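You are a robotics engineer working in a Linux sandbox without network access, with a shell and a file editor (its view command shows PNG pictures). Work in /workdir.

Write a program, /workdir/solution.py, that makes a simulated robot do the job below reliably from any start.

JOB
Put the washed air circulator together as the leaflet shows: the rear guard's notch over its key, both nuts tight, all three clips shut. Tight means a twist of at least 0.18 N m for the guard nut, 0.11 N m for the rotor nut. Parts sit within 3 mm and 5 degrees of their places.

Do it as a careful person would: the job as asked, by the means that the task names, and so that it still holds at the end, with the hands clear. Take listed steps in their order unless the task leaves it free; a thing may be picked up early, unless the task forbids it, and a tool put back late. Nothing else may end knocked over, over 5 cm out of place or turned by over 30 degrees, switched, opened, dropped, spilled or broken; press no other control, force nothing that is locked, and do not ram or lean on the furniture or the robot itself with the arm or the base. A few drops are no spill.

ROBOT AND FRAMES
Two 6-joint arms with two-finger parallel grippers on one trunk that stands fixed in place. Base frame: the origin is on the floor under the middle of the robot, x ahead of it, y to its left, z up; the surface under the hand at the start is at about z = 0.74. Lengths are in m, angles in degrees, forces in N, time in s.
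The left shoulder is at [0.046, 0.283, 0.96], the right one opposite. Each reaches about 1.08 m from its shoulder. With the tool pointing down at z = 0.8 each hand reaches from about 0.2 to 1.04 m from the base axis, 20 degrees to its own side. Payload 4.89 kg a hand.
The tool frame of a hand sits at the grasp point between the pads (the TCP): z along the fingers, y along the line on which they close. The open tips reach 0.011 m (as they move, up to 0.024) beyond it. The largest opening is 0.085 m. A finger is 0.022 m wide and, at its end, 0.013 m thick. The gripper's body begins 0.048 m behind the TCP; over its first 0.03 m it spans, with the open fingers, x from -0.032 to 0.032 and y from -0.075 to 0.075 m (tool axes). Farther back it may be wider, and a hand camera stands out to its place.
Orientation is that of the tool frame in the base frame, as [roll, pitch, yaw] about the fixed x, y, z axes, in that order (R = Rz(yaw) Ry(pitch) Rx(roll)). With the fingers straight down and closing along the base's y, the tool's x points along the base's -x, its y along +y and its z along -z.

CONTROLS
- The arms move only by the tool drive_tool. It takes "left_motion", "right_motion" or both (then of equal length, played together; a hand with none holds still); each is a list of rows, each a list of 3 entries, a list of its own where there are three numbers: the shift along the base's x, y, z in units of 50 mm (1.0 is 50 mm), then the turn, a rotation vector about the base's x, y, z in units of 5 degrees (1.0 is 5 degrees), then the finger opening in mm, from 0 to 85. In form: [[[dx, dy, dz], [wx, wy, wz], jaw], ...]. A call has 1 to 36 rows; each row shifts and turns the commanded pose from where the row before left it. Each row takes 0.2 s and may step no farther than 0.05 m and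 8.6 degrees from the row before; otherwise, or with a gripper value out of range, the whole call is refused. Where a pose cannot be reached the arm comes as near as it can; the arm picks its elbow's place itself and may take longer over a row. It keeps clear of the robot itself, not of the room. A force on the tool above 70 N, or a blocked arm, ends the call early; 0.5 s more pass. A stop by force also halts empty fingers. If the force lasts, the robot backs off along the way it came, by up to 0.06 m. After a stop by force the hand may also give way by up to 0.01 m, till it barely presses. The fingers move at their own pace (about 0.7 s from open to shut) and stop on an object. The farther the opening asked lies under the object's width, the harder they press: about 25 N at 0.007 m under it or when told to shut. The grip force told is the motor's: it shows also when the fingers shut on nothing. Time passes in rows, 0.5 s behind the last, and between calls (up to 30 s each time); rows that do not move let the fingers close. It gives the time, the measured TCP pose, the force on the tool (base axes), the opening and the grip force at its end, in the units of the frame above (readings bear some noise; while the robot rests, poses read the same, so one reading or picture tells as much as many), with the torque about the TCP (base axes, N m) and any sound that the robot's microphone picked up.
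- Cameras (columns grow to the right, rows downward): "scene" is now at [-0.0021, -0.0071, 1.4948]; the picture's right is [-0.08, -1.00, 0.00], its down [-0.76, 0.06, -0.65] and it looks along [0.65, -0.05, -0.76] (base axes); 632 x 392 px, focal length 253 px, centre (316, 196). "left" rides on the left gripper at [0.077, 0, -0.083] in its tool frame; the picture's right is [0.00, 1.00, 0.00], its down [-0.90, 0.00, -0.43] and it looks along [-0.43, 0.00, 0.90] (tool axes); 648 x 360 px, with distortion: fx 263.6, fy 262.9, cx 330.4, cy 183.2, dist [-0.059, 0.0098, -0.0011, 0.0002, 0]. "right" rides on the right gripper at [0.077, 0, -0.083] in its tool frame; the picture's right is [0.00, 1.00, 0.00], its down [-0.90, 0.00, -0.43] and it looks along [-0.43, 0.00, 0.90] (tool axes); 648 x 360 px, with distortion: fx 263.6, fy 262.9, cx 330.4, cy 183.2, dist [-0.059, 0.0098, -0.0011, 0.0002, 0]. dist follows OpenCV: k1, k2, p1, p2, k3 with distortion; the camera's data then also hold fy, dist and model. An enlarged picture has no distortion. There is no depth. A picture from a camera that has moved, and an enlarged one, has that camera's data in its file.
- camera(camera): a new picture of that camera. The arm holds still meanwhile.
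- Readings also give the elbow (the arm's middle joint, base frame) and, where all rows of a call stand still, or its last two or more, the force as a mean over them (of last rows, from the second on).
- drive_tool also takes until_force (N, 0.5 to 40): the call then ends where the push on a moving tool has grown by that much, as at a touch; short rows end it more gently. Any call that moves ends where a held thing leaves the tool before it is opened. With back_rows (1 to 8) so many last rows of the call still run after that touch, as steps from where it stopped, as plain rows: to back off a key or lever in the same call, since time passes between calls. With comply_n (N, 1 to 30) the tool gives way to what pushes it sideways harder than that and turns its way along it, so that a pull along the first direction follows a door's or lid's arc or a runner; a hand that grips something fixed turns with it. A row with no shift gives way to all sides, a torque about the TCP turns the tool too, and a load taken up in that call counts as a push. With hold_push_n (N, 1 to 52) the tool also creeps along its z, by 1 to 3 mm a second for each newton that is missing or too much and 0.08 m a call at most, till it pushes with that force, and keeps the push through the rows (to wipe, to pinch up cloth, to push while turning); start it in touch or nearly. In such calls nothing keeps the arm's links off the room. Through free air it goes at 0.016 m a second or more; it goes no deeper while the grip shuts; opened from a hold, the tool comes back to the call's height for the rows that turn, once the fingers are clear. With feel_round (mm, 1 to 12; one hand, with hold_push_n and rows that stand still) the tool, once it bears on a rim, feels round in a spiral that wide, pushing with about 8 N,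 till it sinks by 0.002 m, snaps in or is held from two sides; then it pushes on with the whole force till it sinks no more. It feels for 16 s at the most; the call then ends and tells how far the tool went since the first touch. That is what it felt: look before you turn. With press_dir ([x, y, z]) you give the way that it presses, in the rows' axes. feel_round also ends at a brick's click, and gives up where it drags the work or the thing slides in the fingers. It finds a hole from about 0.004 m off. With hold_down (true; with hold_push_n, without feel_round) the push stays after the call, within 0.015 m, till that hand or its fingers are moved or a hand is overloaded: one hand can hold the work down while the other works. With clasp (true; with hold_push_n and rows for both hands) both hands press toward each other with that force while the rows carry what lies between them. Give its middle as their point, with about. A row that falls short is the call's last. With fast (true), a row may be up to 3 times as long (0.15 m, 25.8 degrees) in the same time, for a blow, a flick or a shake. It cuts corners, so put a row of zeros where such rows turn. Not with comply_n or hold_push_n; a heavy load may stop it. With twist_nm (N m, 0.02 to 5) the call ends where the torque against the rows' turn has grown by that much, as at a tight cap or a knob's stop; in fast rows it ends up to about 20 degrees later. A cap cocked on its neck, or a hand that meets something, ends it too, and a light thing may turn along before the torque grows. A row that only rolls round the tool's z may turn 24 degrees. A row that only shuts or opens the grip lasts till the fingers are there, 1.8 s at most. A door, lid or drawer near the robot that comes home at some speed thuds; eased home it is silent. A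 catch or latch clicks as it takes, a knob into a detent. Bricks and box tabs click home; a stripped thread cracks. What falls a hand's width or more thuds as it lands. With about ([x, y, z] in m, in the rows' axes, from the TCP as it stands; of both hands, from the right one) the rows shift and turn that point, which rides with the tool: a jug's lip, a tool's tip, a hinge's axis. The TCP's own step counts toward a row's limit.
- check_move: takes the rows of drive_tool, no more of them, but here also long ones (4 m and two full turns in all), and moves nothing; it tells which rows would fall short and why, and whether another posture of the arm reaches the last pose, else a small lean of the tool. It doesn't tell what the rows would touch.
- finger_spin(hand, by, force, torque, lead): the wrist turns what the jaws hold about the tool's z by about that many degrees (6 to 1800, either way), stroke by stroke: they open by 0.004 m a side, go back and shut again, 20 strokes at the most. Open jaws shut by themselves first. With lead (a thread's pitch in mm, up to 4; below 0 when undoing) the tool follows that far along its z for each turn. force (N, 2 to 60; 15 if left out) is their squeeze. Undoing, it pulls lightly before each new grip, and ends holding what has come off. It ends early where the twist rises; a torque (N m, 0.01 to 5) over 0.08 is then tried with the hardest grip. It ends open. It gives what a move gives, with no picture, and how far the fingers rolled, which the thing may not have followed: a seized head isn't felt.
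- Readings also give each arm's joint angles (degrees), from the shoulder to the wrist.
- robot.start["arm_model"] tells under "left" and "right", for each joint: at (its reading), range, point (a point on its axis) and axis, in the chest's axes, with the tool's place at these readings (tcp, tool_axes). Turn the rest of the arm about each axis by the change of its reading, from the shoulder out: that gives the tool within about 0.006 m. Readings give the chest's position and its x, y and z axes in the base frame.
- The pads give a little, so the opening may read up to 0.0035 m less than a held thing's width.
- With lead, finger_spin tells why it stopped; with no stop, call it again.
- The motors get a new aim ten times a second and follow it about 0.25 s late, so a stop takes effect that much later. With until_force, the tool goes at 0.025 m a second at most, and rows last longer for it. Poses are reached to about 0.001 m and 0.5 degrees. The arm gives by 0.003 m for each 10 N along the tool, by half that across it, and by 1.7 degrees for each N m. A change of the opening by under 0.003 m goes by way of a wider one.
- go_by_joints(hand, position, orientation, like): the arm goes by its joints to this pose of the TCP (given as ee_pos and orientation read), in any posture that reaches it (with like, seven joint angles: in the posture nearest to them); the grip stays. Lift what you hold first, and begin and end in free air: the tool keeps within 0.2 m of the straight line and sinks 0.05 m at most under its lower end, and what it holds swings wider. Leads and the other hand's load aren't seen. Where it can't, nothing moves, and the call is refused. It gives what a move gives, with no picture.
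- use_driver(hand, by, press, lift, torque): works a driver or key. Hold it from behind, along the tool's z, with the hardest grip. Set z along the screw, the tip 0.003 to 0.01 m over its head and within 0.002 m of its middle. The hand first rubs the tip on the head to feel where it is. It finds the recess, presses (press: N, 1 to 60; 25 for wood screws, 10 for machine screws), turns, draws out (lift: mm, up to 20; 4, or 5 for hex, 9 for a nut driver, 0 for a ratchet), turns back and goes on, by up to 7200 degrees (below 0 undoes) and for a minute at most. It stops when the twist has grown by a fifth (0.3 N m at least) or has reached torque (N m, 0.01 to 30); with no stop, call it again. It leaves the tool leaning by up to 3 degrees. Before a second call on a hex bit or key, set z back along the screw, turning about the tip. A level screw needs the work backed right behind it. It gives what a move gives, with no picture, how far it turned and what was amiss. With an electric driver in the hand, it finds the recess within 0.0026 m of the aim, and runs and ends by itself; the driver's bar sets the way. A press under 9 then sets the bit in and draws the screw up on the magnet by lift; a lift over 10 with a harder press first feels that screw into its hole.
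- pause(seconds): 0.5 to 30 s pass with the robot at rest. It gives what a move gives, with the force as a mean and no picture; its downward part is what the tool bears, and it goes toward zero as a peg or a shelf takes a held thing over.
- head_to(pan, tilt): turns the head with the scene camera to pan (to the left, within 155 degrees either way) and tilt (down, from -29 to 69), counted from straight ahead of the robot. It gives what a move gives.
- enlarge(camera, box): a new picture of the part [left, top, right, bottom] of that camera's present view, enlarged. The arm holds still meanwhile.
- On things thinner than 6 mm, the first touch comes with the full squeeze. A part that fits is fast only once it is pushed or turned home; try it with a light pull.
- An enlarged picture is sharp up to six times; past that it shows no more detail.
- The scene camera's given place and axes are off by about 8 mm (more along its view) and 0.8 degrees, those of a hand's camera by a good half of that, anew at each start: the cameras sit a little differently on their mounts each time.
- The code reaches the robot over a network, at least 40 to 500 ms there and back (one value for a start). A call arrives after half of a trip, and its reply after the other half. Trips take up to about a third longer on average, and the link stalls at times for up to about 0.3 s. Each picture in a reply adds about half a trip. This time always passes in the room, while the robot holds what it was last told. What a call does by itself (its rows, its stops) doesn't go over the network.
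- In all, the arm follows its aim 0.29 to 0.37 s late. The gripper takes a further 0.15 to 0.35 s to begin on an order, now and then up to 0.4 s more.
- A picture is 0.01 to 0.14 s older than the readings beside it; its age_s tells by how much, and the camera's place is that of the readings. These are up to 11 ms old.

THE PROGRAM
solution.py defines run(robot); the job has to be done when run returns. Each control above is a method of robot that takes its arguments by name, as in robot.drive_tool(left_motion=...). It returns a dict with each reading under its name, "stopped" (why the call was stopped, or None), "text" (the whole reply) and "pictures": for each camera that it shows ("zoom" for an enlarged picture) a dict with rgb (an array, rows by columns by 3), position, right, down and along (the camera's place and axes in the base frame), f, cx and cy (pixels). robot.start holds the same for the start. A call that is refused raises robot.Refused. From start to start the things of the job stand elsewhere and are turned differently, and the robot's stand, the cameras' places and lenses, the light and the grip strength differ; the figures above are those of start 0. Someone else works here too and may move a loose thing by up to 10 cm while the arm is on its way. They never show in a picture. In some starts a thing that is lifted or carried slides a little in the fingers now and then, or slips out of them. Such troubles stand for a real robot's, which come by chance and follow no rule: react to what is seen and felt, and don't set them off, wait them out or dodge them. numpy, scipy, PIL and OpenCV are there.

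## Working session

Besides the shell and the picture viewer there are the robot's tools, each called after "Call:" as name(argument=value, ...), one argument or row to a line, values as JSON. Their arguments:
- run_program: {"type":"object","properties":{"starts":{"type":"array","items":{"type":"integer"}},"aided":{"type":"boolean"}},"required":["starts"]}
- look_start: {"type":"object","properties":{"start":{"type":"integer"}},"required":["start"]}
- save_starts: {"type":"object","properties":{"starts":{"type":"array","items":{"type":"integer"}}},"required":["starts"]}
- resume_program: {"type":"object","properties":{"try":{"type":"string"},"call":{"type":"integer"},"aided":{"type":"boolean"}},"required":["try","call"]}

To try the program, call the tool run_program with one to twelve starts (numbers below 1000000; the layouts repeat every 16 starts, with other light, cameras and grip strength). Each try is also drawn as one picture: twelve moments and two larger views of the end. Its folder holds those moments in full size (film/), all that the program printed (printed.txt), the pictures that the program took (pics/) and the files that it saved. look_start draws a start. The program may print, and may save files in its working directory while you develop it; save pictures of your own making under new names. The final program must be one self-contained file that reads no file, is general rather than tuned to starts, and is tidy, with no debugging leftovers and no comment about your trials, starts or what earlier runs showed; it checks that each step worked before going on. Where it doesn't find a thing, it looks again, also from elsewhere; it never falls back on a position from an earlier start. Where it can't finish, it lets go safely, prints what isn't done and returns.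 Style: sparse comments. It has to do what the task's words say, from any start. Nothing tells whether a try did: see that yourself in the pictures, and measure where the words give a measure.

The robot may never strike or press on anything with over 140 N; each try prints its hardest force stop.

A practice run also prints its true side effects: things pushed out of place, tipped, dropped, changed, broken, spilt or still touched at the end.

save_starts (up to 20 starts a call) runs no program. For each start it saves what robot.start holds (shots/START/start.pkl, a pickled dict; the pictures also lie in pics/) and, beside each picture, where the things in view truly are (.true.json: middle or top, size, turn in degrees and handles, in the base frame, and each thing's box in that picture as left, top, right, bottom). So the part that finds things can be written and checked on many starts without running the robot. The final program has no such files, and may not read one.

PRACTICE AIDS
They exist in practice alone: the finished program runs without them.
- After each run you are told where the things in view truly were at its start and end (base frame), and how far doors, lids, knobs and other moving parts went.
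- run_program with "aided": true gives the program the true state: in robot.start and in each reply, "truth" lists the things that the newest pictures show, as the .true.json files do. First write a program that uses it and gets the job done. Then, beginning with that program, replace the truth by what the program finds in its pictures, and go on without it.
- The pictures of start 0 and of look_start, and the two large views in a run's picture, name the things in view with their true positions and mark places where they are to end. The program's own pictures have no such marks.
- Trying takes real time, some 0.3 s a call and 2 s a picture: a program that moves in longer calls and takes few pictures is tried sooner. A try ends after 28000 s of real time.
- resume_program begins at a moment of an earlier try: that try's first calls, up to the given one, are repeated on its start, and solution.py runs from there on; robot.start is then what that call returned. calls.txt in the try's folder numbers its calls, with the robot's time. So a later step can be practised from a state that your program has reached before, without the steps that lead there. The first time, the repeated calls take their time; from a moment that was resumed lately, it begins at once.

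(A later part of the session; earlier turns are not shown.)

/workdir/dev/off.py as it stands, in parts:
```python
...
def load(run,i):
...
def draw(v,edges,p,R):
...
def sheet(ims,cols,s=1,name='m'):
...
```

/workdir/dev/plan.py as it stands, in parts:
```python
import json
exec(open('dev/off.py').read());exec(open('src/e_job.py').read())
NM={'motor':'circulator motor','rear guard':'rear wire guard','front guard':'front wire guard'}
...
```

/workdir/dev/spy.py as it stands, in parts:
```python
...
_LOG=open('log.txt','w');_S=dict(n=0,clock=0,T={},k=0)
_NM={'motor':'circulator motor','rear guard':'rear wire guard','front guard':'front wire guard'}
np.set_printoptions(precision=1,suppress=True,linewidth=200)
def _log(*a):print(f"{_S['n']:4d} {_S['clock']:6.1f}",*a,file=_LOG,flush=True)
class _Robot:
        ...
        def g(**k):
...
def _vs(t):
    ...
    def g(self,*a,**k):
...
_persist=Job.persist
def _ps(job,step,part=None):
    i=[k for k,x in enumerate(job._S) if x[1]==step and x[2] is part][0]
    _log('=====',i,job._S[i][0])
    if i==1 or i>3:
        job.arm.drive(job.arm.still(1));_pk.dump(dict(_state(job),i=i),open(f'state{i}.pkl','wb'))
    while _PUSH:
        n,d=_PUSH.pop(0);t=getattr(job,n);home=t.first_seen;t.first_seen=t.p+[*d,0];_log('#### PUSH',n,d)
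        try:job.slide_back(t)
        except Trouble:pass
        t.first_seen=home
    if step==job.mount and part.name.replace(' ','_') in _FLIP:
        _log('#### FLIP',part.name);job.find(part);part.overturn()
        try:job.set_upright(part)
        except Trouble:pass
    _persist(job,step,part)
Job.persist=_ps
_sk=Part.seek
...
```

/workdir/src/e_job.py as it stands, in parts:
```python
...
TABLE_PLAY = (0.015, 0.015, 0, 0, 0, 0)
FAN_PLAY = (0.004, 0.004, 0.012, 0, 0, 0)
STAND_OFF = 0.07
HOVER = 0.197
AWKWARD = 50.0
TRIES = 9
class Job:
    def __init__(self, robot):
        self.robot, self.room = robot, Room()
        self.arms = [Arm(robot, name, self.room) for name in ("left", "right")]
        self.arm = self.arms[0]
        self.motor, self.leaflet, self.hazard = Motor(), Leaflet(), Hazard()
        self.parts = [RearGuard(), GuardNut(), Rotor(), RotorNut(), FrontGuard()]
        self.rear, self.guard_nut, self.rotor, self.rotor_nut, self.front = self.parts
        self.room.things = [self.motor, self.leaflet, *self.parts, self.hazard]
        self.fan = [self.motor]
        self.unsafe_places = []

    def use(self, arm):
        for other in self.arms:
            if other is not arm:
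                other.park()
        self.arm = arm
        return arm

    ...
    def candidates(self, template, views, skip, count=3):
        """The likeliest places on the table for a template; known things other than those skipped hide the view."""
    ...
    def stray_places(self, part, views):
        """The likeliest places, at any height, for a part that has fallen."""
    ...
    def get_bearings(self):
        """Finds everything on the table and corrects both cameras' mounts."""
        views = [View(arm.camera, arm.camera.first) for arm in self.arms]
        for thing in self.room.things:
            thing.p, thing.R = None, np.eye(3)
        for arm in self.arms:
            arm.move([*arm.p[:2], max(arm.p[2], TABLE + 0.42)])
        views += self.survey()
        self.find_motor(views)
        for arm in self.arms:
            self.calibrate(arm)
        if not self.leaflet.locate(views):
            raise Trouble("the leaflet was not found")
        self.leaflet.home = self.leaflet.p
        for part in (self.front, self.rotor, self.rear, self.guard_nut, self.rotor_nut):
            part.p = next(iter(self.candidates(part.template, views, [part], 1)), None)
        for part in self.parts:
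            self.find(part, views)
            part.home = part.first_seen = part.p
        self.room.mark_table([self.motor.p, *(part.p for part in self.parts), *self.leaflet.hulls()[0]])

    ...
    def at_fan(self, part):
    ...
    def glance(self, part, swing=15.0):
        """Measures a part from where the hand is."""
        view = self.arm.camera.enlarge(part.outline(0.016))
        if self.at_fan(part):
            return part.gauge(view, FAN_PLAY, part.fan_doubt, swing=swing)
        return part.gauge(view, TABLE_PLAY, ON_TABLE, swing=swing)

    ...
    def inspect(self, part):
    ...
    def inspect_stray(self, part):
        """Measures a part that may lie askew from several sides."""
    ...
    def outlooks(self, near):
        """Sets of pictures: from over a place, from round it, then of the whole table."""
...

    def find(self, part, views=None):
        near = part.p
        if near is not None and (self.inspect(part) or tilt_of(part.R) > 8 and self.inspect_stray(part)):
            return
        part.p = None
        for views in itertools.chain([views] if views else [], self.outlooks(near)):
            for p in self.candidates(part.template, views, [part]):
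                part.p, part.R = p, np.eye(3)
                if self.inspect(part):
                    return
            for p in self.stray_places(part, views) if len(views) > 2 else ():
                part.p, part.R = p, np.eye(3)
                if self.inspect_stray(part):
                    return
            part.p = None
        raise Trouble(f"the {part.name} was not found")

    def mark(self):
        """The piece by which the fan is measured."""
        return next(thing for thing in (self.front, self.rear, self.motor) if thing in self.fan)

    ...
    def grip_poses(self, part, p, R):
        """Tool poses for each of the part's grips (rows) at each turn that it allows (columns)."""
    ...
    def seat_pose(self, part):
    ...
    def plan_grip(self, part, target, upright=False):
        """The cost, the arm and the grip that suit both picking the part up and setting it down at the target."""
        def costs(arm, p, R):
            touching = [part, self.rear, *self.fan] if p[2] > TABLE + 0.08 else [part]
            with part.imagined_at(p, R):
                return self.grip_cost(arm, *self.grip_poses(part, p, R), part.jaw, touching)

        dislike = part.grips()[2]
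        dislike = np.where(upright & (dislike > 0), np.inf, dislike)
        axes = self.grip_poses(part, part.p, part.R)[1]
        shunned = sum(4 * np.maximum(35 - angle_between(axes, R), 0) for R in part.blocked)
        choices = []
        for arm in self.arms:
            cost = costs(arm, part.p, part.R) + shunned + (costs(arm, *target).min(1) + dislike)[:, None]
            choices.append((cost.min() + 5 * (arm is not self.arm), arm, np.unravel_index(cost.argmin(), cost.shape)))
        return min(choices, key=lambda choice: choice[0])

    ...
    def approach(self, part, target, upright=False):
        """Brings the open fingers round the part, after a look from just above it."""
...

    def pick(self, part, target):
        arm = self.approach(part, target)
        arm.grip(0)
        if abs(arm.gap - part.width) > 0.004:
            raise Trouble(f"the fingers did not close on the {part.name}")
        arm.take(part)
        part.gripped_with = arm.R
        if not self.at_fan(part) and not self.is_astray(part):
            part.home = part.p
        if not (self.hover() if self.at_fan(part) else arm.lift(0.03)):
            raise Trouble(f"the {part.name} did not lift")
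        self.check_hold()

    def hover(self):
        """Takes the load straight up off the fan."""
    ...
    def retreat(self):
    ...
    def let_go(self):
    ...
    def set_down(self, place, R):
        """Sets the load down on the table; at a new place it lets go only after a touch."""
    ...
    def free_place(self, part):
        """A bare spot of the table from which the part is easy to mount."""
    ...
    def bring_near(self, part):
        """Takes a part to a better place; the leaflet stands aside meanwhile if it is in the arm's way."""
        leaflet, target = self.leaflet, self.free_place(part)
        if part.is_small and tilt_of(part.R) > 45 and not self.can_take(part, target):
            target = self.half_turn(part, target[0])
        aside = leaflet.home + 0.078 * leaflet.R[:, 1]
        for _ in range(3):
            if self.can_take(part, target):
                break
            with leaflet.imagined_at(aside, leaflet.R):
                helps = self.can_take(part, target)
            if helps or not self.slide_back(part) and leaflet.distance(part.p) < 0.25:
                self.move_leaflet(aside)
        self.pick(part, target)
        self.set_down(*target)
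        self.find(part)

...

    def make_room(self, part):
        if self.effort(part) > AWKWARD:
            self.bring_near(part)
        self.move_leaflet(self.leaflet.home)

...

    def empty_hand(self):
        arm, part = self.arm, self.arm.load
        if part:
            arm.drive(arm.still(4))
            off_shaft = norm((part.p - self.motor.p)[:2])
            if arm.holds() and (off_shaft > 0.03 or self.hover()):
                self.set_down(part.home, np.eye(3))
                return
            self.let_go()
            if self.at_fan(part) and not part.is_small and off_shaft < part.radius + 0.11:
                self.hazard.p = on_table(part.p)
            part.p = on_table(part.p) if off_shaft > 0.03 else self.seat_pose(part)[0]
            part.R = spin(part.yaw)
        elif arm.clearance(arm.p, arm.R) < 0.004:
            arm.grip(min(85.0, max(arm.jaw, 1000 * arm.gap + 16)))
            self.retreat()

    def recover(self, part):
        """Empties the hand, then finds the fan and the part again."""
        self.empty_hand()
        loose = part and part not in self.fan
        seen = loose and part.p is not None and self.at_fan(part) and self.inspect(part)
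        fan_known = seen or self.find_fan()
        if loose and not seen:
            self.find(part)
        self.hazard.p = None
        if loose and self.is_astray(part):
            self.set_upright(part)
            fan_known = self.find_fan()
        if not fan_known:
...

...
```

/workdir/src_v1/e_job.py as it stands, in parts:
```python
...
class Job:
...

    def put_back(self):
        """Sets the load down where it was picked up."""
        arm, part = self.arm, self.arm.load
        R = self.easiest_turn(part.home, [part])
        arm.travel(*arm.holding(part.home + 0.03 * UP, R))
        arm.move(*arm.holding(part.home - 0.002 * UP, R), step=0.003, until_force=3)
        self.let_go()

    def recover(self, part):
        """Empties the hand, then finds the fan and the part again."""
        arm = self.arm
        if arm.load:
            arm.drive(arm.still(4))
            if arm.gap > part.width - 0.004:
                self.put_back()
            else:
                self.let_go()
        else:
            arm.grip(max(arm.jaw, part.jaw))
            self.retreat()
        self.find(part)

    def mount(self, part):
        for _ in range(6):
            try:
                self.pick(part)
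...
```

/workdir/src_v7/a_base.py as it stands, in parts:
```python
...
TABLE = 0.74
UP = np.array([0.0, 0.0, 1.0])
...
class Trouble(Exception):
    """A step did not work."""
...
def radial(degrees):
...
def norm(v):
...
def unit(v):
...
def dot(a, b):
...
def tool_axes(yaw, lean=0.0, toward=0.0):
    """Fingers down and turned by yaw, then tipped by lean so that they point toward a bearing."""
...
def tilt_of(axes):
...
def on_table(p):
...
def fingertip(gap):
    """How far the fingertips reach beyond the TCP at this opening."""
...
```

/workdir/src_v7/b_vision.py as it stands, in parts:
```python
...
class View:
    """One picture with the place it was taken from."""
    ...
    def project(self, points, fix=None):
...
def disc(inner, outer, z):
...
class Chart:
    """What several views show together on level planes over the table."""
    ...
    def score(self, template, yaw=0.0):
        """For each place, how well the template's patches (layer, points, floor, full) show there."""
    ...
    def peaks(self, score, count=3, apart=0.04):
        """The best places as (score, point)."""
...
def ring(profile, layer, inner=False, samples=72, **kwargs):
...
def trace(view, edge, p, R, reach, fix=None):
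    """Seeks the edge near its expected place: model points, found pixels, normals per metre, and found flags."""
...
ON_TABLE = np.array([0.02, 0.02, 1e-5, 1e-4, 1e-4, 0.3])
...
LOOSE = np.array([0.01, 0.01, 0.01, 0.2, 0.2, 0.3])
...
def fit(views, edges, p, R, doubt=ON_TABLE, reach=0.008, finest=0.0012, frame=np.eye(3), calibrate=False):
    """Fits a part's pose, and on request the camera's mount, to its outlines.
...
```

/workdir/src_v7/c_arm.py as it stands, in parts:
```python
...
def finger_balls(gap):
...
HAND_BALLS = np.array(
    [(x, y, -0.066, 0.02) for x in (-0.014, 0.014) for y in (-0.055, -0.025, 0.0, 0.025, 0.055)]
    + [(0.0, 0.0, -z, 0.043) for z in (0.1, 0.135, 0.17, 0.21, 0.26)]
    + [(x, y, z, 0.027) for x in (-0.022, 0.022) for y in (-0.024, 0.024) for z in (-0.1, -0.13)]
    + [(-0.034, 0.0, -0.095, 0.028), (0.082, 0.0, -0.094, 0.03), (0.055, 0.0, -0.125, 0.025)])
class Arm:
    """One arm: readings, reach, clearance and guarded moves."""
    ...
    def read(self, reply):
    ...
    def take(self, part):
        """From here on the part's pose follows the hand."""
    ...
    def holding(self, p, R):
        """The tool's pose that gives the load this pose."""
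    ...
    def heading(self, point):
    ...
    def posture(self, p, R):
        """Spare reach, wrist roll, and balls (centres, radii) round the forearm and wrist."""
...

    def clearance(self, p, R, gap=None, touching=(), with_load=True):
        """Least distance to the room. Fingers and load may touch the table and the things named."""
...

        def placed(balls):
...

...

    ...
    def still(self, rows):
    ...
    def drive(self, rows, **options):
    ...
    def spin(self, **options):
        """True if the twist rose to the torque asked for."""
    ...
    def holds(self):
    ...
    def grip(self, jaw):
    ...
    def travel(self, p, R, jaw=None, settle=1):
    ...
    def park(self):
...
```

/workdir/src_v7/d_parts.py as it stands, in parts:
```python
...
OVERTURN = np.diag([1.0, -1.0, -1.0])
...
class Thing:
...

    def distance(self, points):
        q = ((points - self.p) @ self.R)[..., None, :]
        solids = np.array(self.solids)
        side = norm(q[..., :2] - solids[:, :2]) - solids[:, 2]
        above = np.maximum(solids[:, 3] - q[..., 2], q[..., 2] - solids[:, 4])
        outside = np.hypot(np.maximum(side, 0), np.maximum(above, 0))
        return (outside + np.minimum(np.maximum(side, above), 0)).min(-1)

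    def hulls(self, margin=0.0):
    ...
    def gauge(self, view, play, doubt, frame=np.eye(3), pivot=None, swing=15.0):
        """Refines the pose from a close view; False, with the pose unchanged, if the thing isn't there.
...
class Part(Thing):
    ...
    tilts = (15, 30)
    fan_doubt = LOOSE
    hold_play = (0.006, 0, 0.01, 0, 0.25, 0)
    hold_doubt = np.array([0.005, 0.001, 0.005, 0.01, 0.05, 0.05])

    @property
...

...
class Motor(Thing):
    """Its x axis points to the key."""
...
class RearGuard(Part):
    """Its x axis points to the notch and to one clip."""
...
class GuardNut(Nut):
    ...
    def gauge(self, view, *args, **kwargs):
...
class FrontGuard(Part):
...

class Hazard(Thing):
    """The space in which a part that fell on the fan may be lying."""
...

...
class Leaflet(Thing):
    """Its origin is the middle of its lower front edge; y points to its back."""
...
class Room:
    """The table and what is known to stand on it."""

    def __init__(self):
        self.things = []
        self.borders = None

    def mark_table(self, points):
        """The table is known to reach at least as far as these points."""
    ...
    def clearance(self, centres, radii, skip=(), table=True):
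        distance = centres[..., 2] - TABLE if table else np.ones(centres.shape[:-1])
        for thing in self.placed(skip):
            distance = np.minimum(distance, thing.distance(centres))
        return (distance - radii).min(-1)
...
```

View /tmp/z.png

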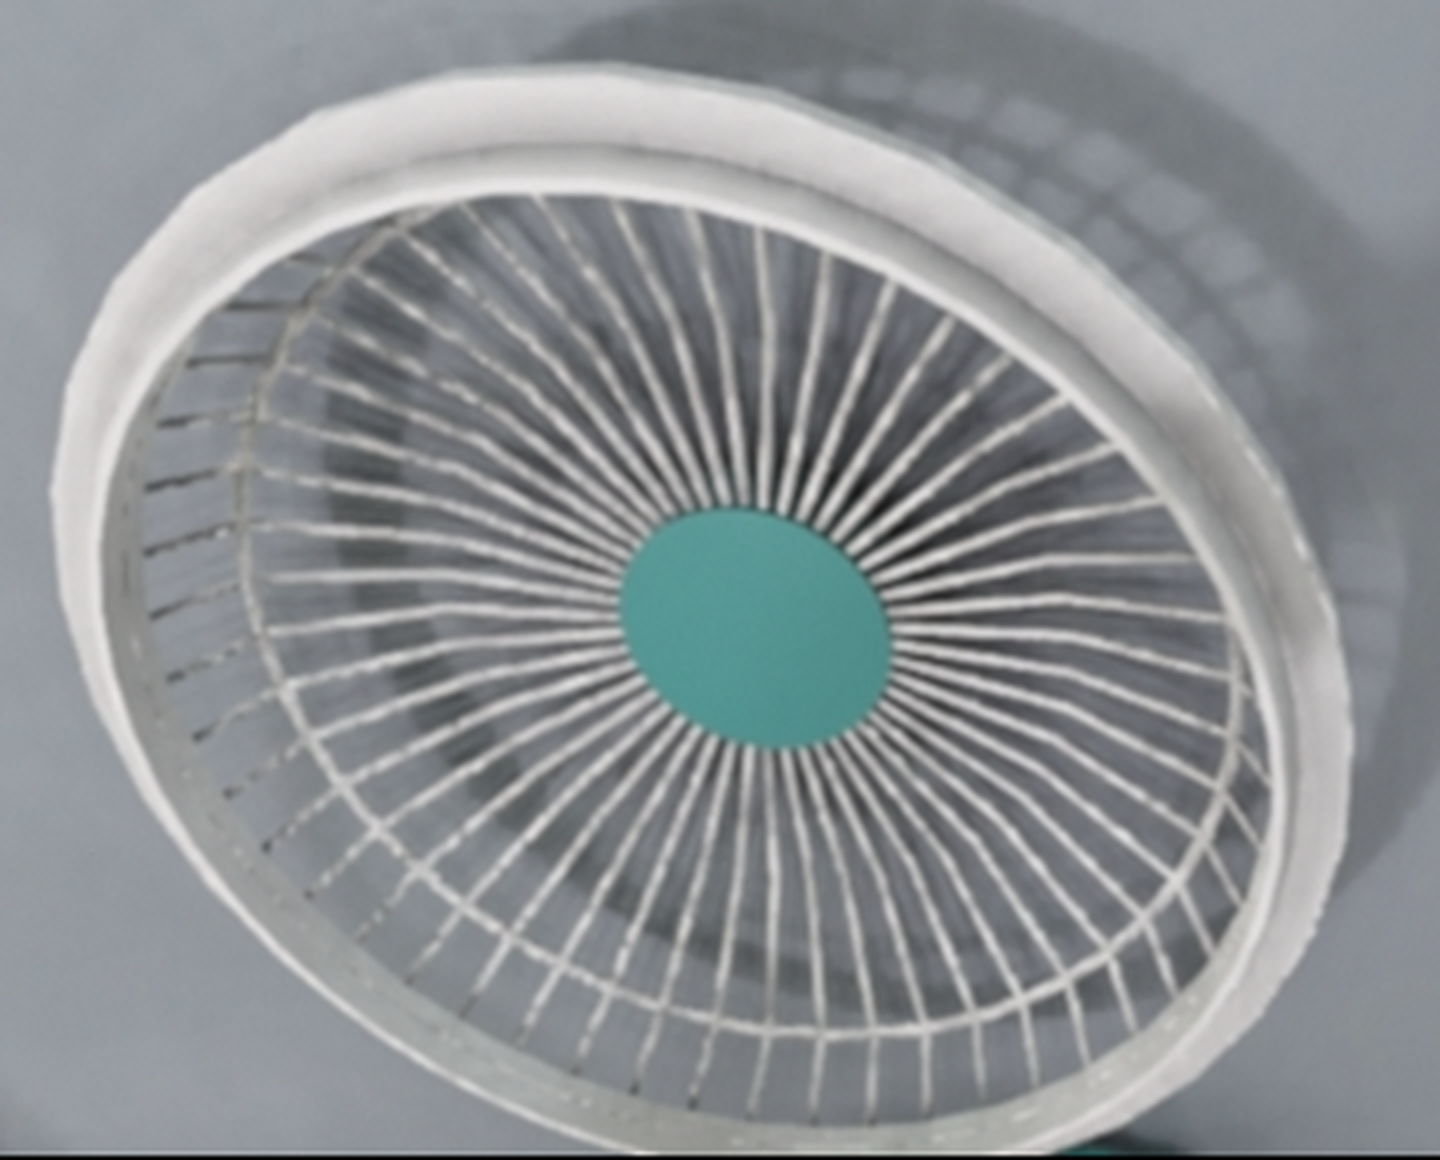

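```bash
cd /workdir; cat > dev/u1.py <<'E'
exec(open('/workdir/dev/off.py').read())
from scipy.optimize import least_squares
P='/workdir/runs/067_start1855/pics/'
class A: gap=.085
class C:
    arm=A();fix=np.zeros(6);grey=None;mount_p=np.array([.077,0,-.083]);mount_R=np.array([[0,1,0],[-.9,0,-.43],[-.43,0,.9]]).T
cam=C()
def V(n,k='zoom'):
    d=json.load(open(P+f'{n}_{k}.json'));d['rgb']=np.array(Image.open(P+f'{n}_{k}.png').convert('RGB'));return View(cam,d)
views=[V(n) for n in (381,383,395,397,448,451,454,456,458,460,462,504,507,510,512,514,516,518)]
cam.grey=np.median(views[0].rgb[20:60,20:100].reshape(-1,3),0).astype(np.float32);print(cam.grey)
p=np.array([.754,-.098,.74]);R=np.eye(3)
if __name__=='__main__':
  outer=ring([(0.0904,0.054),(0.0917,0.0479),(0.0845,0.059)],'light',reach=.004)
  dsk=ring([(0.022,0.0165)],'green')
  p,R,sh,fix=fit(views,[outer,dsk],p,R,np.array([.02,.02,.002,1e-4,1e-4,.3]),reach=.016,calibrate=True);cam.fix=fix;print(p*1e3,sh*100,fix*1e3)
  def meas(prof,layer,inner,reach=.002):
    prof=np.array(prof)
    for it in range(4):
        e=ring(prof,layer,inner=inner)
        T=[(v,trace(v,e,p,R,reach)) for v in views]
        def res(x):
            out=[]
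            for v,(own,uv,nm,f) in T:
                k=np.argmin(abs(own[:,2:3]-prof[:,1]),1);x2=x.reshape(-1,2)/1e3
                q=unit(own*[1,1,0])*x2[k,:1]+x2[k,1:]*UP
                out.append(dot(v.project(p+q)-uv,nm)[f]*1e3)
            return np.concatenate(out+[(x-prof.ravel()*1e3)*.2])
        r=least_squares(res,prof.ravel()*1e3,loss='cauchy',f_scale=.4);prof=r.x.reshape(-1,2)/1e3
    print(layer,inner,prof.ravel()*1e3,'med',np.median(abs(r.fun)),len(r.fun));return ring(prof,layer,inner=inner)
  E=[meas([(0.0904,0.054),(0.0917,0.0479),(0.0845,0.059)],'light',False),meas([(0.022,0.0165)],'green',False),meas([(0.082,0.059),(0.082,0.046)],'light',True,.004)]
  sheet([draw(v,E,p,R) for v in views[:4]],2,2)
E
python3 dev/u1.py
```

```text
[133. 137. 142.]
[754.5 -97.6 741. ] [55.2 63.5] [-0.6  0.4  0.2 -0.   0.1 -0.7]
light False [91.6 51.4 92.7 53.8 84.9 57.2] med 0.1764319169476485 883
green False [21.9 16.5] med 0.09497718872660216 888
light True [81.6 57.9 81.7 47. ] med 0.3214316367558634 1108
```

View /workdir/pics/m.png

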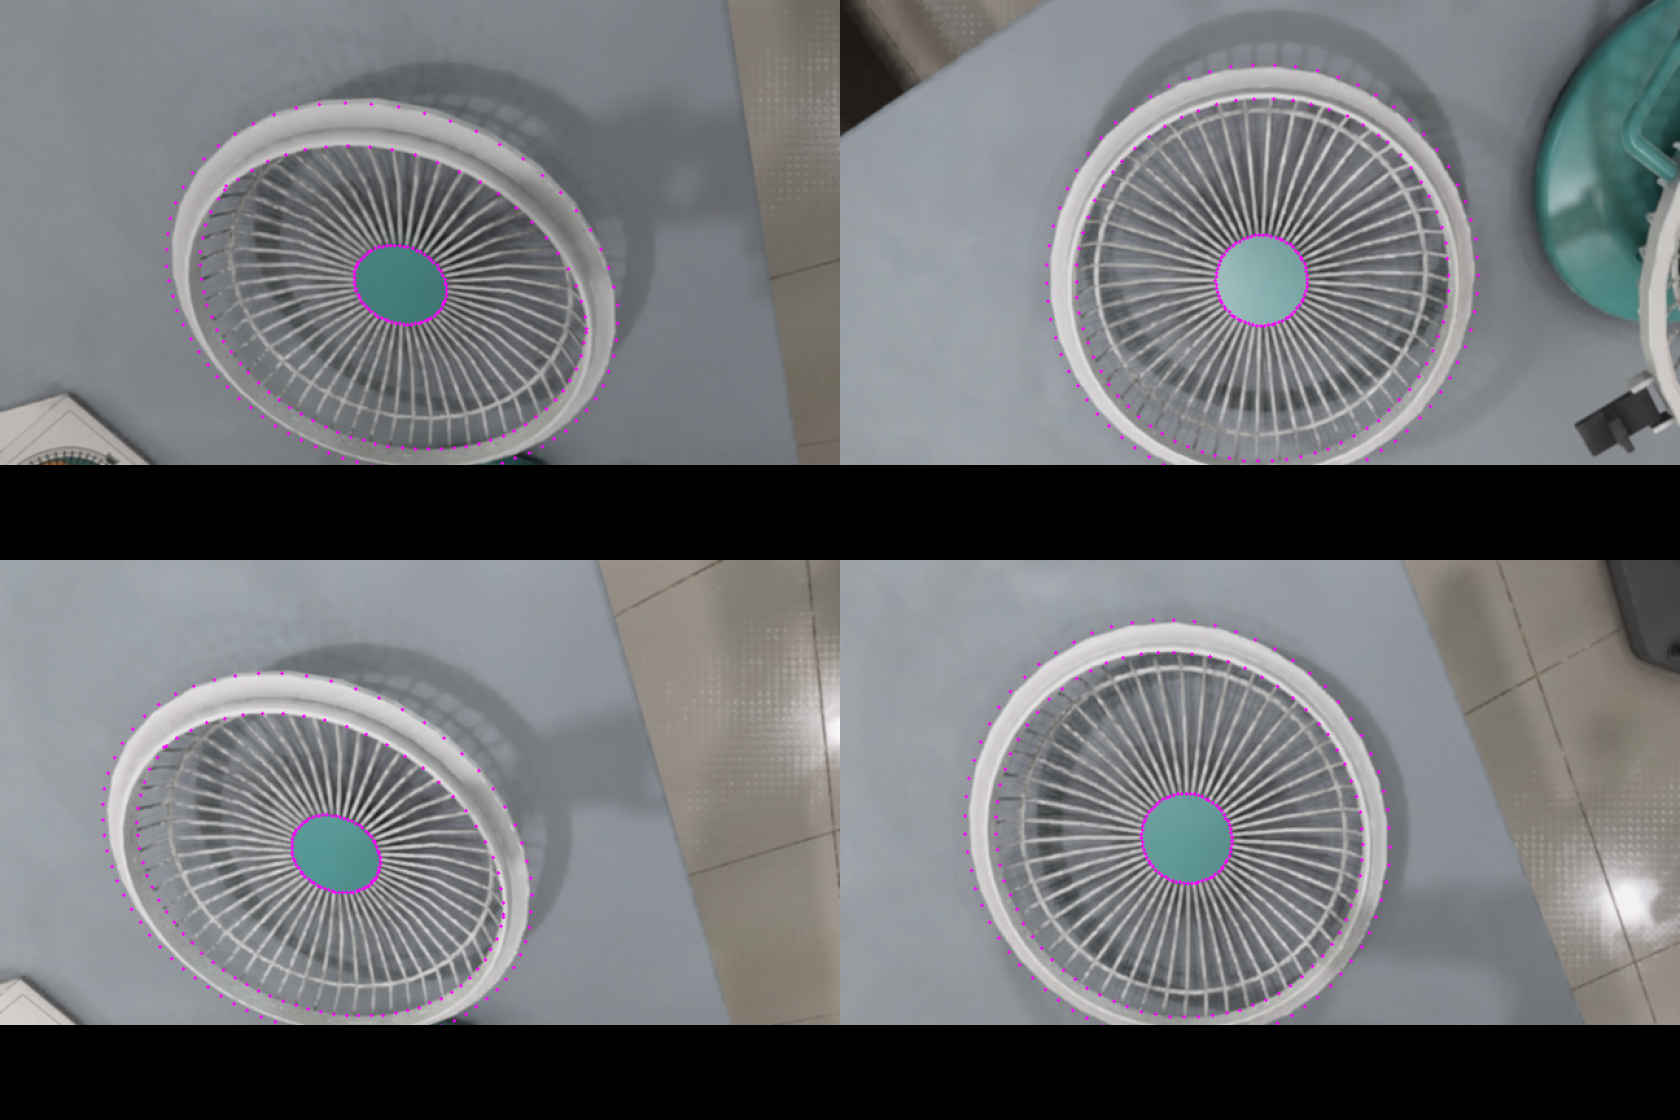

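```bash
cd /workdir; python3 - <<'E'
import re
def sub(f,a,b,n=1):
    s=open(f).read();assert s.count(a)==n,(f,a,s.count(a));open(f,'w').write(s.replace(a,b))
D,C,J='src/d_parts.py','src/c_arm.py','src/e_job.py'
sub(D,'''class Hazard(Thing):''','''class UpturnedGuard(Part):
    """The front guard when it has landed on its knob."""
    name = "upturned front guard"
    solids = [(0, 0, 0.092, 0.037, 0.059), (0, 0, 0.078, 0.015, 0.039), (0, 0, 0.022, 0, 0.015)]
    edges = [ring([(0.0917, 0.0485), (0.0912, 0.052), (0.085, 0.0582)], "light", reach=0.004),
             ring([(0.0219, 0.0174)], "green")]
    template = [("teal", disc(0, 0.018, 0.017), 0, 0.8), ("not teal", disc(0.032, 0.06, 0.02), 0, 1),
                ("white", disc(0.082, 0.091, 0.054), 0.1, 0.5), ("not white", disc(0.1, 0.115, 0.05), 0.1, 0.8)]
    spot = np.array([0.01, 0.0, 0.21])
    proof, least_share = (1.0, 1.0), 0.3
    width = 0.01
    table_doubt = np.array([0.02, 0.02, 0.001, 0.05, 0.05, 0.3])
    hold_play, hold_doubt = RearGuard.hold_play, LOOSE

    def grips(self):
        """The rim is pinched from above."""
        R = tool_axes(np.array([0.0, 180.0]))
        return np.array([0.0, 0.0865, 0.043]) - fingertip(self.width) * R[..., 2], R, np.zeros(2)


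class Hazard(Thing):''')
sub(D,'''    fan_doubt = LOOSE
    hold_play = (0.006, 0, 0.01, 0, 0.25, 0)''','''    table_doubt, fan_doubt = ON_TABLE, LOOSE
    hold_play = (0.006, 0, 0.01, 0, 0.25, 0)''')
sub(D,'''    """The table and what is known to stand on it."""

    def __init__(self):
        self.things = []
''','''    """The table, what is known to stand on it, and any arm that is holding something."""

    def __init__(self):
        self.things, self.arms = [], []
''')
sub(D,'''        for thing in self.placed(skip):
            distance = np.minimum(distance, thing.distance(centres))''','''        for thing in self.placed(skip) + [arm for arm in self.arms if arm.load and arm.load not in skip]:
            distance = np.minimum(distance, thing.distance(centres))''')
sub(C,'''    def clearance(self, p, R, gap=None''','''    def distance(self, points):
        """From these points to the arm and its load, where they are now."""
        _, _, centres, radii = self.posture(self.p, self.R)
        hand = np.vstack([HAND_BALLS, finger_balls(self.gap)])
        centres, radii = np.vstack([centres, self.p + hand[:, :3] @ self.R.T]), np.r_[radii, hand[:, 3]]
        return np.minimum((norm(points[..., None, :] - centres) - radii).min(-1), self.load.distance(points))

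    def clearance(self, p, R, gap=None''')
sub(J,'''STAND_OFF = 0.07
''','''STAND_OFF = 0.07
HANDOVER = np.array([0.55, 0.0, TABLE + 0.38])
''')
sub(J,'''        self.motor, self.leaflet, self.hazard = Motor(), Leaflet(), Hazard()
''','''        self.motor, self.leaflet, self.upturned, self.hazard = Motor(), Leaflet(), UpturnedGuard(), Hazard()
''')
sub(J,'''        self.room.things = [self.motor, self.leaflet, *self.parts, self.hazard]
''','''        self.room.things = [self.motor, self.leaflet, *self.parts, self.hazard, self.upturned]
        self.room.arms = self.arms
''')
sub(J,'''            if other is not arm:
                other.park()''','''            if other is not arm and not other.load:
                other.park()''')
sub(J,'''            self.find(part, views)
''','''            self.find(part, views=views)
''')
sub(J,'''            return part.gauge(view, FAN_PLAY, part.fan_doubt, swing=swing)
        return part.gauge(view, TABLE_PLAY, ON_TABLE, swing=swing)''','''            return part.gauge(view, FAN_PLAY, part.fan_doubt, part.R, swing=swing)
        return part.gauge(view, TABLE_PLAY, part.table_doubt, swing=swing)''')
s=open(J).read()
a=s.index('    def find(self, part, views=None):');b=s.index('    def mark(self):')
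s=s[:a]+'''    def find(self, *shapes, views=None):
        """Finds a part, which may lie in any of these shapes."""
        near = next((part.p for part in shapes if part.p is not None), None)
        for part in shapes:
            if part.p is not None and (self.inspect(part) or tilt_of(part.R) > 8 and self.inspect_stray(part)):
                return
            part.p = None
        for views in itertools.chain([views] if views else [], self.outlooks(near)):
            for stray, part in itertools.product((False, True) if len(views) > 2 else (False,), shapes):
                for p in self.stray_places(part, views) if stray else self.candidates(part.template, views, [part]):
                    part.p, part.R = p, np.eye(3)
                    if self.inspect_stray(part) if stray else self.inspect(part):
                        return
                part.p = None
        raise Trouble(f"the {shapes[0].name} was not found")

'''+s[b:]
open(J,'w').write(s)
sub(J,'''            touching = [part, self.rear, *self.fan] if p[2] > TABLE + 0.08 else [part]
''','''            touching = [part, self.upturned, self.rear, *self.fan] if p[2] > TABLE + 0.08 else [part]
''')
sub(J,'''        choices = []
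        for arm in self.arms:
            cost = costs(arm, part.p''','''        choices = []
        for arm in (arm for arm in self.arms if not arm.load):
            cost = costs(arm, part.p''')
sub(J,'''    def pick(self, part, target):
        arm = self.approach(part, target)
        arm.grip(0)
        if abs(arm.gap - part.width) > 0.004:
            raise Trouble(f"the fingers did not close on the {part.name}")
        arm.take(part)
        part.gripped_with = arm.R
''','''    def seize(self, part, target, upright=False):
        arm = self.approach(part, target, upright)
        arm.grip(0)
        if abs(arm.gap - part.width) > 0.004:
            raise Trouble(f"the fingers did not close on the {part.name}")
        arm.take(part)
        part.gripped_with = arm.R
        return arm

    def pick(self, part, target):
        arm = self.seize(part, target)
''')
sub(J,'''    def make_room(self, part):''','''    def turn_over(self):
        """One hand lifts the upturned guard by its rim and shows the knob to the other, which sets it down."""
        front, upturned = self.front, self.upturned
        upturned.home = front.home
        self.pick(upturned, (upturned.p, upturned.R))
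        giver = self.arm
        p, R = giver.holding(HANDOVER, tool_axes(np.arange(0.0, 360.0, 15.0), 120.0, -45.0 * giver.side) @ OVERTURN)
        best = giver.cost(p, R).argmin()
        giver.travel(p[best], R[best])
        front.p, front.R = upturned.p + upturned.height * upturned.R[:, 2], upturned.R @ OVERTURN
        try:
            taker = self.seize(front, (front.home, np.eye(3)), upright=True)
        except (Trouble, self.robot.Refused):
            front.p = None
            raise
        self.use(giver)
        self.let_go()
        upturned.p = None
        self.use(taker)
        self.set_down(front.home, np.eye(3))
        self.find(front)

    def make_room(self, part):''')
s=open(J).read()
a=s.index('    def empty_hand(self):');b=s.index('    def recover(self, part):')
s=s[:a]+'''    def put_back(self):
        """Sets the load down where it came from, or notes where it was lost."""
        arm, part = self.arm, self.arm.load
        arm.drive(arm.still(4))
        off_shaft = norm((part.p - self.motor.p)[:2])
        if arm.holds() and (off_shaft > 0.03 or self.hover()):
            self.set_down(part.home, np.eye(3))
            return
        self.let_go()
        if self.at_fan(part) and not part.is_small and off_shaft < part.radius + 0.11:
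            self.hazard.p = on_table(part.p)
        part.p = on_table(part.p) if off_shaft > 0.03 else self.seat_pose(part)[0]
        part.R = spin(part.yaw)

    def empty_hands(self):
        arm = self.arm
        if not arm.load and arm.clearance(arm.p, arm.R) < 0.004:
            arm.grip(min(85.0, max(arm.jaw, 1000 * arm.gap + 16)))
            self.retreat()
        for arm in self.arms:
            if arm.load:
                self.use(arm)
                self.put_back()

'''+s[b:]
s=s.replace('self.empty_hand()','self.empty_hands()').replace('"""Empties the hand, then','"""Empties the hands, then')
open(J,'w').write(s)
sub(J,'''        if loose and not seen:
            self.find(part)
        self.hazard.p = None
''','''        if loose and not seen:
            self.find(*((part, self.upturned) if part is self.front else (part,)))
        self.hazard.p = None
        if self.upturned.p is not None:
            self.turn_over()
''')
E
cat > dev/u2.py <<'E'
exec(open('/workdir/dev/u1.py').read().split("if __name__")[0])
U=UpturnedGuard();F=FrontGuard();g=np.random.default_rng(0)
for v in views:
    U.p=p+np.r_[g.uniform(-.012,.012,2),0];U.R=np.eye(3)
    t=time.time();ok=U.gauge(v,TABLE_PLAY,U.table_doubt);sh=fit([v],U.edges,U.p,U.R,U.table_doubt,.002)[2]
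    print(ok,(U.p-p)*1e3,round(tilt_of(U.R),1),sh*100,round(time.time()-t,1))
vs=[V(n,'left') for n in (378,385,387,389,391,393)]
for w in (vs[:1],vs[1:]):
    c=Chart(w);print([(round(float(s),2),q*1e3) for s,q in c.peaks(c.score(U.template),3,.09)])
print('upright guard as upturned')
U.p=np.array([.725,-.176,.74])
for f in sorted(glob.glob(P+'*_zoom.json')):
    n=int(f.split('/')[-1][:3])
    if n>340:break
    v=V(n);u=v.project(np.array([.725,-.176,.76]))
    if 200<u[0]<450 and 80<u[1]<280:
        F.p=np.array([.725,-.176,.74]);U.p=F.p.copy();U.R=np.eye(3);print(n,F.gauge(v,TABLE_PLAY,ON_TABLE),U.gauge(v,TABLE_PLAY,U.table_doubt))
E
python3 dev/u2.py
cat > dev/u3.py <<'E'
exec(open('/workdir/dev/off.py').read())
job=load('060_start176',11);U=job.upturned;job.front.p=None
U.p=np.array([.753,.067,.74])
c,arm,i=job.plan_grip(U,(U.p,U.R));print(c,arm.name,i)
p,R=(x[i] for x in job.grip_poses(U,U.p,U.R));arm.p,arm.R,arm.gap=p,R,.01;arm.take(U);g=arm;t=[a for a in job.arms if a is not g][0]
res=[]
for x,z,lean,way in itertools.product((.45,.5,.55,.6,.65),(.3,.34,.38,.42),(105,120,135,150),(30,45,60)):
    H=np.array([x,0,TABLE+z]);A=tool_axes(np.arange(0,360.,15),float(lean),-way*g.side*1.)@OVERTURN
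    q,B=g.holding(H,A);cg=g.cost(q,B);sg=g.posture(q,B)[0]
    st=np.minimum(*[t.posture(H-b*A[...,2],A)[0] for b in (.01,.1)])
    res.append((min(np.percentile(sg,40),st.max()),x,z,lean,way,np.isfinite(cg).sum(),round(cg.min(),1),round(q[cg.argmin(),2]-.242*B[cg.argmin(),2,2],2)))
for L in (105,120,135,150):
  for r in sorted((r for r in res if r[3]==L),reverse=True)[:7]:print(np.round(r[0],3),*r[1:])
E
python3 dev/u3.py
```

```text
[133. 137. 142.]
True [-0.8 -0.   0.3] 0.3 [100. 100.] 0.1
True [-0.1  1.4  1.2] 0.4 [100. 100.] 0.1
True [-0.5 -0.1  0.5] 0.4 [ 98.4 100. ] 0.1
True [-0.5  0.2  1.2] 0.1 [100. 100.] 0.1
True [-5.8 -3.8  1.1] 0.5 [ 98.1 100. ] 0.1
True [-5.8 -3.6  1.1] 1.6 [ 36.8 100. ] 0.1
True [-7.4  0.2  1.1] 1.1 [ 37.7 100. ] 0.1
False [ 5.5 -7.8  0. ] 0.0 [16.4  1.4] 0.2
True [-8.9  4.5  1.1] 2.1 [100. 100.] 0.1
True [-7.7 -5.1  0.7] 0.7 [ 93. 100.] 0.1
False [-11.3  -9.    0. ] 0.0 [9.7 2.8] 0.2
True [-0.7  0.1  0.5] 0.2 [ 98.3 100. ] 0.1
True [-0.2 -0.4  1.1] 0.0 [100. 100.] 0.1
True [0.1 1.4 1.2] 0.5 [100. 100.] 0.1
True [1.4 0.5 1.3] 0.1 [100. 100.] 0.1
True [0.4 1.8 1. ] 1.4 [98.4 91.7] 0.1
True [-0.8  1.1  1. ] 1.2 [ 96.7 100. ] 0.1
True [-0.4  0.1  1.3] 0.0 [100. 100.] 0.1
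[(0.68, array([1097.2,   56.7,  740. ])), (0.68, array([753.6, -96.8, 740. ])), (0.48, array([1204.,   84.,  740.]))]
[(0.8, array([755.3, -99.3, 740. ])), (0.48, array([1099.4,   53.2,  740. ])), (0.27, array([1408.3,  409.7,  740. ]))]
upright guard as upturned
0.6874211460130097 right (np.int64(0), np.int64(9))
0.157 0.55 0.3 105 60 15 0.0 0.94
0.147 0.5 0.3 105 60 15 0.0 0.94
0.146 0.5 0.34 105 60 22 0.0 0.98
0.143 0.5 0.42 105 60 22 0.0 1.06
0.141 0.55 0.34 105 60 22 0.0 0.98
0.14 0.5 0.38 105 60 22 0.0 1.02
0.122 0.55 0.38 105 60 22 0.0 1.02
0.19 0.5 0.3 120 60 10 1.1 0.92
0.186 0.5 0.34 120 60 14 0.4 0.93
0.169 0.55 0.3 120 60 10 1.1 0.92
0.168 0.5 0.38 120 60 22 0.1 0.95
0.149 0.55 0.34 120 60 14 0.5 0.93
0.143 0.5 0.42 120 60 22 0.1 0.99
0.14 0.45 0.3 120 60 10 1.1 0.92
0.21 0.5 0.3 135 60 5 2.6 0.88
0.187 0.45 0.3 135 60 5 2.6 0.88
0.186 0.5 0.34 135 60 11 1.2 0.89
0.185 0.45 0.34 135 60 11 1.1 0.89
0.18 0.45 0.38 135 60 15 0.4 0.9
0.17 0.55 0.3 135 60 6 2.3 0.88
0.167 0.45 0.42 135 60 23 0.1 0.93
0.207 0.45 0.34 150 60 5 6.9 0.86
0.199 0.5 0.3 150 60 0 inf 0.76
0.195 0.45 0.3 150 60 0 inf 0.76
0.19 0.45 0.3 150 45 0 inf 0.77
0.178 0.45 0.38 150 60 13 1.1 0.87
0.173 0.5 0.34 150 60 5 5.7 0.86
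0.164 0.45 0.34 150 45 4 15.6 0.86
Traceback (most recent call last):
  File "/workdir/dev/u2.py", line 15, in <module>
    v=V(n);u=v.project(np.array([.725,-.176,.76]))
  File "<string>", line 9, in V
FileNotFoundError: [Errno 2] No such file or directory: '/workdir/runs/067_start1855/pics/23_zoom.json'
```

```bash
cd /workdir; sed -i "s/json.load(open(P+f'{n}_{k}.json'))/json.load(open(P+f'{n:03d}_{k}.json'))/; s/Image.open(P+f'{n}_{k}.png')/Image.open(P+f'{n:03d}_{k}.png')/" dev/u1.py; python3 dev/u2.py | tail -12
sed -i 's/HANDOVER = np.array(\[0.55, 0.0, TABLE + 0.38\])/HANDOVER = np.array([0.5, 0.0, TABLE + 0.4])/; s/120.0, -45.0 \* giver.side/120.0, -55.0 * giver.side/' src/e_job.py
sed -i "s/'front guard':'front wire guard'}/'front guard':'front wire guard','upturned front guard':'front wire guard'}/" dev/spy.py
python3 build.py spy runs/060_start176/state11.pkl; sed -n '464,471p' runs/060_start176/calls.txt
```

```text
True [1.4 0.5 1.3] 0.1 [100. 100.] 0.1
True [0.4 1.8 1. ] 1.4 [98.4 91.7] 0.2
True [-0.8  1.1  1. ] 1.2 [ 96.7 100. ] 0.1
True [-0.4  0.1  1.3] 0.0 [100. 100.] 0.1
[(0.68, array([1097.2,   56.7,  740. ])), (0.68, array([753.6, -96.8, 740. ])), (0.48, array([1204.,   84.,  740.]))]
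[(0.8, array([755.3, -99.3, 740. ])), (0.48, array([1099.4,   53.2,  740. ])), (0.27, array([1408.3,  409.7,  740. ]))]
upright guard as upturned
66 True False
254 False False
329 True False
338 False False
340 False False
resume call 443
464 1325.5 s drive_tool
465 1326.8 s drive_tool
466 1329.0 s drive_tool
467 1330.5 s drive_tool
468 1332.0 s drive_tool
469 1333.7 s drive_tool
470 1335.9 s drive_tool
471 1335.9 s enlarge
```

Call:
resume_program(
  try="060_start176",
  call=469,
  aided=true,
)

```text
start 176: the program ran to its end; ended at 1320 s after 67 calls; force stops 0; side effects: none; picture: runs/068_start176/film.png
truly, at the start (base frame, m): circulator motor middle [0.736, -0.173, 0.824], turned -159.0 degrees; rear wire guard middle [0.466, -0.124, 0.761], turned -14.0 degrees; rotor middle [0.948, 0.028, 0.754], turned 51.0 degrees; front wire guard middle [1.011, -0.183, 0.769], turned 89.0 degrees; guard nut middle [0.807, 0.096, 0.748], turned -69.0 degrees; rotor nut middle [0.786, 0.001, 0.751], turned 145.0 degrees; lower guard clip middle [0.438, -0.237, 0.777], turned to -0.0 degrees (shut 90.0, open 0.0); right guard clip middle [0.567, -0.104, 0.777], turned to -0.0 degrees (shut 90.0, open 0.0); leaflet middle [0.795, 0.26, 0.873], turned 0.0 degrees; left guard clip middle [0.386, -0.058, 0.777], turned to -0.0 degrees (shut 90.0, open 0.0)
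truly, at the end (base frame, m): circulator motor middle [0.735, -0.174, 0.824], turned -161.0 degrees; rear wire guard middle [0.738, -0.182, 0.866], turned -160.0 degrees; rotor middle [0.737, -0.169, 0.882], turned 6.0 degrees; front wire guard middle [0.735, -0.173, 0.91], turned 66.0 degrees; guard nut middle [0.735, -0.174, 0.856], turned -101.0 degrees; rotor nut middle [0.947, -0.057, 0.754], turned -140.0 degrees; right guard clip middle [0.674, -0.245, 0.892], turned to 90.0 degrees (shut 90.0, open 0.0)
truly, parts that move: lower guard clip turns from 90 (shut) to 0 (open) degrees: -0 at the start, -0 to 90 on the way, 90 at the end; right guard clip turns from 90 (shut) to 0 (open) degrees: -0 at the start, -0 to 90 on the way, 90 at the end; left guard clip turns from 90 (shut) to 0 (open) degrees: -0 at the start, -0 to 90 on the way, 90 at the end
The air circulator is assembled.
```

```bash
cd /workdir; python3 - <<'E'
def sub(f,a,b,n=1):
    s=open(f).read();assert s.count(a)==n,(f,a,s.count(a));open(f,'w').write(s.replace(a,b))
J='src/e_job.py'
sub(J,'''        upturned.home = front.home
''','''        target, upturned.home = self.free_place(front), front.home
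''')
sub(J,'''self.seize(front, (front.home, np.eye(3)), upright=True)''','''self.seize(front, target)''')
sub(J,'''        self.set_down(front.home, np.eye(3))
        self.find(front)''','''        self.set_down(*target)
        self.find(front)''')
sub(J,'''    def seize(self, part, target, upright=False):
        arm = self.approach(part, target, upright)''','''    def seize(self, part, target):
        arm = self.approach(part, target)''')
sub('dev/spy.py','''    if step==job.mount and part.name.replace''','''    if 'upturn' in _FLIP and i==(1 if 'early' in _FLIP else 11):
        _upturn(job)
    if step==job.mount and part.name.replace''')
sub('dev/spy.py','''Job.persist=_ps''','''def _upturn(job):
    F,U=job.front,job.upturned;_log('#### UPTURN');g=np.random.default_rng(int(F.p[0]*1e6))
    def flip(part):
        job.find(F)
        place=job.free_place(F)[0] if F.p[0]>.9 else F.p
        job.pick(F,(place,np.eye(3)));A=job.arm
        R=tool_axes(np.arange(0.,360,15),120.,55.*A.side)
        p,X=A.holding(HANDOVER-.059*R[...,2],R);b=A.cost(p,X).argmin();A.travel(p[b],X[b])
        U.p,U.R=F.p+.059*F.R[:,2],F.R@OVERTURN;U.home=place
        job.fan.append(F);gl=job.glance;job.glance=lambda *a:True
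        try:B=job.seize(U,(place,np.eye(3)))
        finally:job.fan.pop();del job.glance
        job.use(A);job.let_go();F.p=None;job.use(B);job.set_down(place,np.eye(3))
        F.p=place+np.r_[g.uniform(-.05,.05,2),0];F.R=np.eye(3);U.p=None
    _persist(job,flip,F)
    _log('#### UPTURNED');once=[1]
    def fake(part):
        if once:once.pop();raise Trouble('turned over on purpose')
    _persist(job,fake,F);_log('#### BACK',_vs(F))
Job.persist=_ps''')
E
python3 - <<'E'
exec(open('/workdir/dev/off.py').read())
# dry run of the planning with a fake robot that follows rows exactly
for run,pl in (('060_start176',(.753,.067)),('060_start181',(.747,.002)),('060_start176',(.6,-.05))):
    job=load(run,11);U,F=job.upturned,job.front
    for a in job.arms:
        a.p,a.R=a.rest.copy(),tool_axes(0.);a.aim=a.p,a.R
    def follow(a,points,axes,settle=0,**o):
        a.p,a.R=points[-1],axes[-1];a.aim=a.p,a.R
        z=axes[...,2];out=radial(a.heading(points-.242*z)+90)
        print('  ',a.name,len(points),'to',a.p*1e3,'lean',round(tilt_of(-a.R)),'max roll',abs(a.posture(points,axes)[1]).max().round(),'sing',np.degrees(np.arccos(abs(dot(z,out)))).min().round())
        if a.load:p,R=a.load.in_hand;a.load.p,a.load.R=a.p+a.R@p,a.R@R
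        return True
    def grip(a,j):a.jaw=j;a.gap=j/1000 if j else (U.width if F.p is None else F.width)
    Arm.follow=follow;Arm.grip=grip;Job.glance=lambda *a:True;Job.check_hold=lambda s:None;Job.find=lambda *a:None
    home=F.p;job.room.mark_table([(.3,-.6,0),(.3,.6,0),(1.2,.6,0),(1.2,-.6,0)])
    Job.free_place=lambda s,p:(np.array([.55,.1,.74]),np.eye(3))
    F.p=None;U.p=np.array([*pl,.74]);t=time.time()
    try:job.turn_over()
    except Trouble as e:print('T',e)
    print(run,time.time()-t)
E
python3 build.py spy flip=upturn,early 2
```

```text
   right 20 to [691.8 128.2 876.7] lean 0 max roll 20.0 sing 90.0
   right 1 to [691.8 128.2 851.7] lean 0 max roll 13.0 sing 90.0
   right 12 to [691.8 128.2 806.7] lean 0 max roll 13.0 sing 90.0
   right 4 to [691.8 128.2 836.7] lean 0 max roll 13.0 sing 90.0
   right 25 to [ 408.8   11.4 1081. ] lean 120 max roll 22.0 sing 58.0
   left 12 to [ 539.8   56.9 1180.1] lean 60 max roll 19.0 sing 41.0
   left 1 to [ 527.4   39.1 1167.6] lean 60 max roll 1.0 sing 40.0
   left 12 to [ 505.1    7.2 1145.1] lean 60 max roll 3.0 sing 38.0
   right 5 to [ 374.   -38.2 1046. ] lean 120 max roll 4.0 sing 60.0
   right 42 to [ 420.  -420.1 1180. ] lean 0 max roll 53.0 sing 18.0
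   left 35 to [550.  100.  839.2] lean 0 max roll 15.0 sing 39.0
   left 12 to [550.  100.  804.2] lean 0 max roll 15.0 sing 90.0
T no table was felt under the front guard
060_start176 2.482243061065674
   right 38 to [802.6 -64.3 876.7] lean 0 max roll 24.0 sing 90.0
   right 1 to [802.6 -64.3 851.7] lean 0 max roll 24.0 sing 90.0
   right 12 to [802.6 -64.3 806.7] lean 0 max roll 24.0 sing 90.0
   right 5 to [802.6 -86.8 836.7] lean 0 max roll 25.0 sing 90.0
   right 32 to [ 515.8 -108.  1144.1] lean 120 max roll 42.0 sing 33.0
   left 12 to [ 539.8   56.9 1180.1] lean 60 max roll 19.0 sing 41.0
   left 1 to [ 527.4   39.1 1167.6] lean 60 max roll 1.0 sing 40.0
   left 12 to [ 505.1    7.2 1145.1] lean 60 max roll 3.0 sing 38.0
   right 5 to [ 481.1 -157.7 1109.1] lean 120 max roll 15.0 sing 39.0
   right 36 to [ 420.  -420.1 1180. ] lean 0 max roll 92.0 sing 5.0
   left 17 to [550.  100.  839.2] lean 0 max roll 6.0 sing 40.0
   left 12 to [550.  100.  804.2] lean 0 max roll 0.0 sing 90.0
T no table was felt under the front guard
060_start181 2.272974967956543
   right 17 to [556.8  24.9 876.7] lean 0 max roll 20.0 sing 90.0
   right 1 to [556.8  24.9 851.7] lean 0 max roll 0.0 sing 90.0
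   right 12 to [556.8  24.9 806.7] lean 0 max roll 0.0 sing 90.0
   right 4 to [556.8  24.9 836.7] lean 0 max roll 0.0 sing 90.0
   right 31 to [ 408.8   11.4 1081. ] lean 120 max roll 15.0 sing 57.0
   left 12 to [ 539.8   56.9 1180.1] lean 60 max roll 19.0 sing 41.0
   left 1 to [ 527.4   39.1 1167.6] lean 60 max roll 1.0 sing 40.0
   left 12 to [ 505.1    7.2 1145.1] lean 60 max roll 3.0 sing 38.0
   right 5 to [ 374.   -38.2 1046. ] lean 120 max roll 4.0 sing 60.0
   right 42 to [ 420.  -420.1 1180. ] lean 0 max roll 53.0 sing 18.0
   left 35 to [550.  100.  839.2] lean 0 max roll 8.0 sing 39.0
   left 12 to [550.  100.  804.2] lean 0 max roll 5.0 sing 90.0
T no table was felt under the front guard
060_start176 2.782456159591675
```

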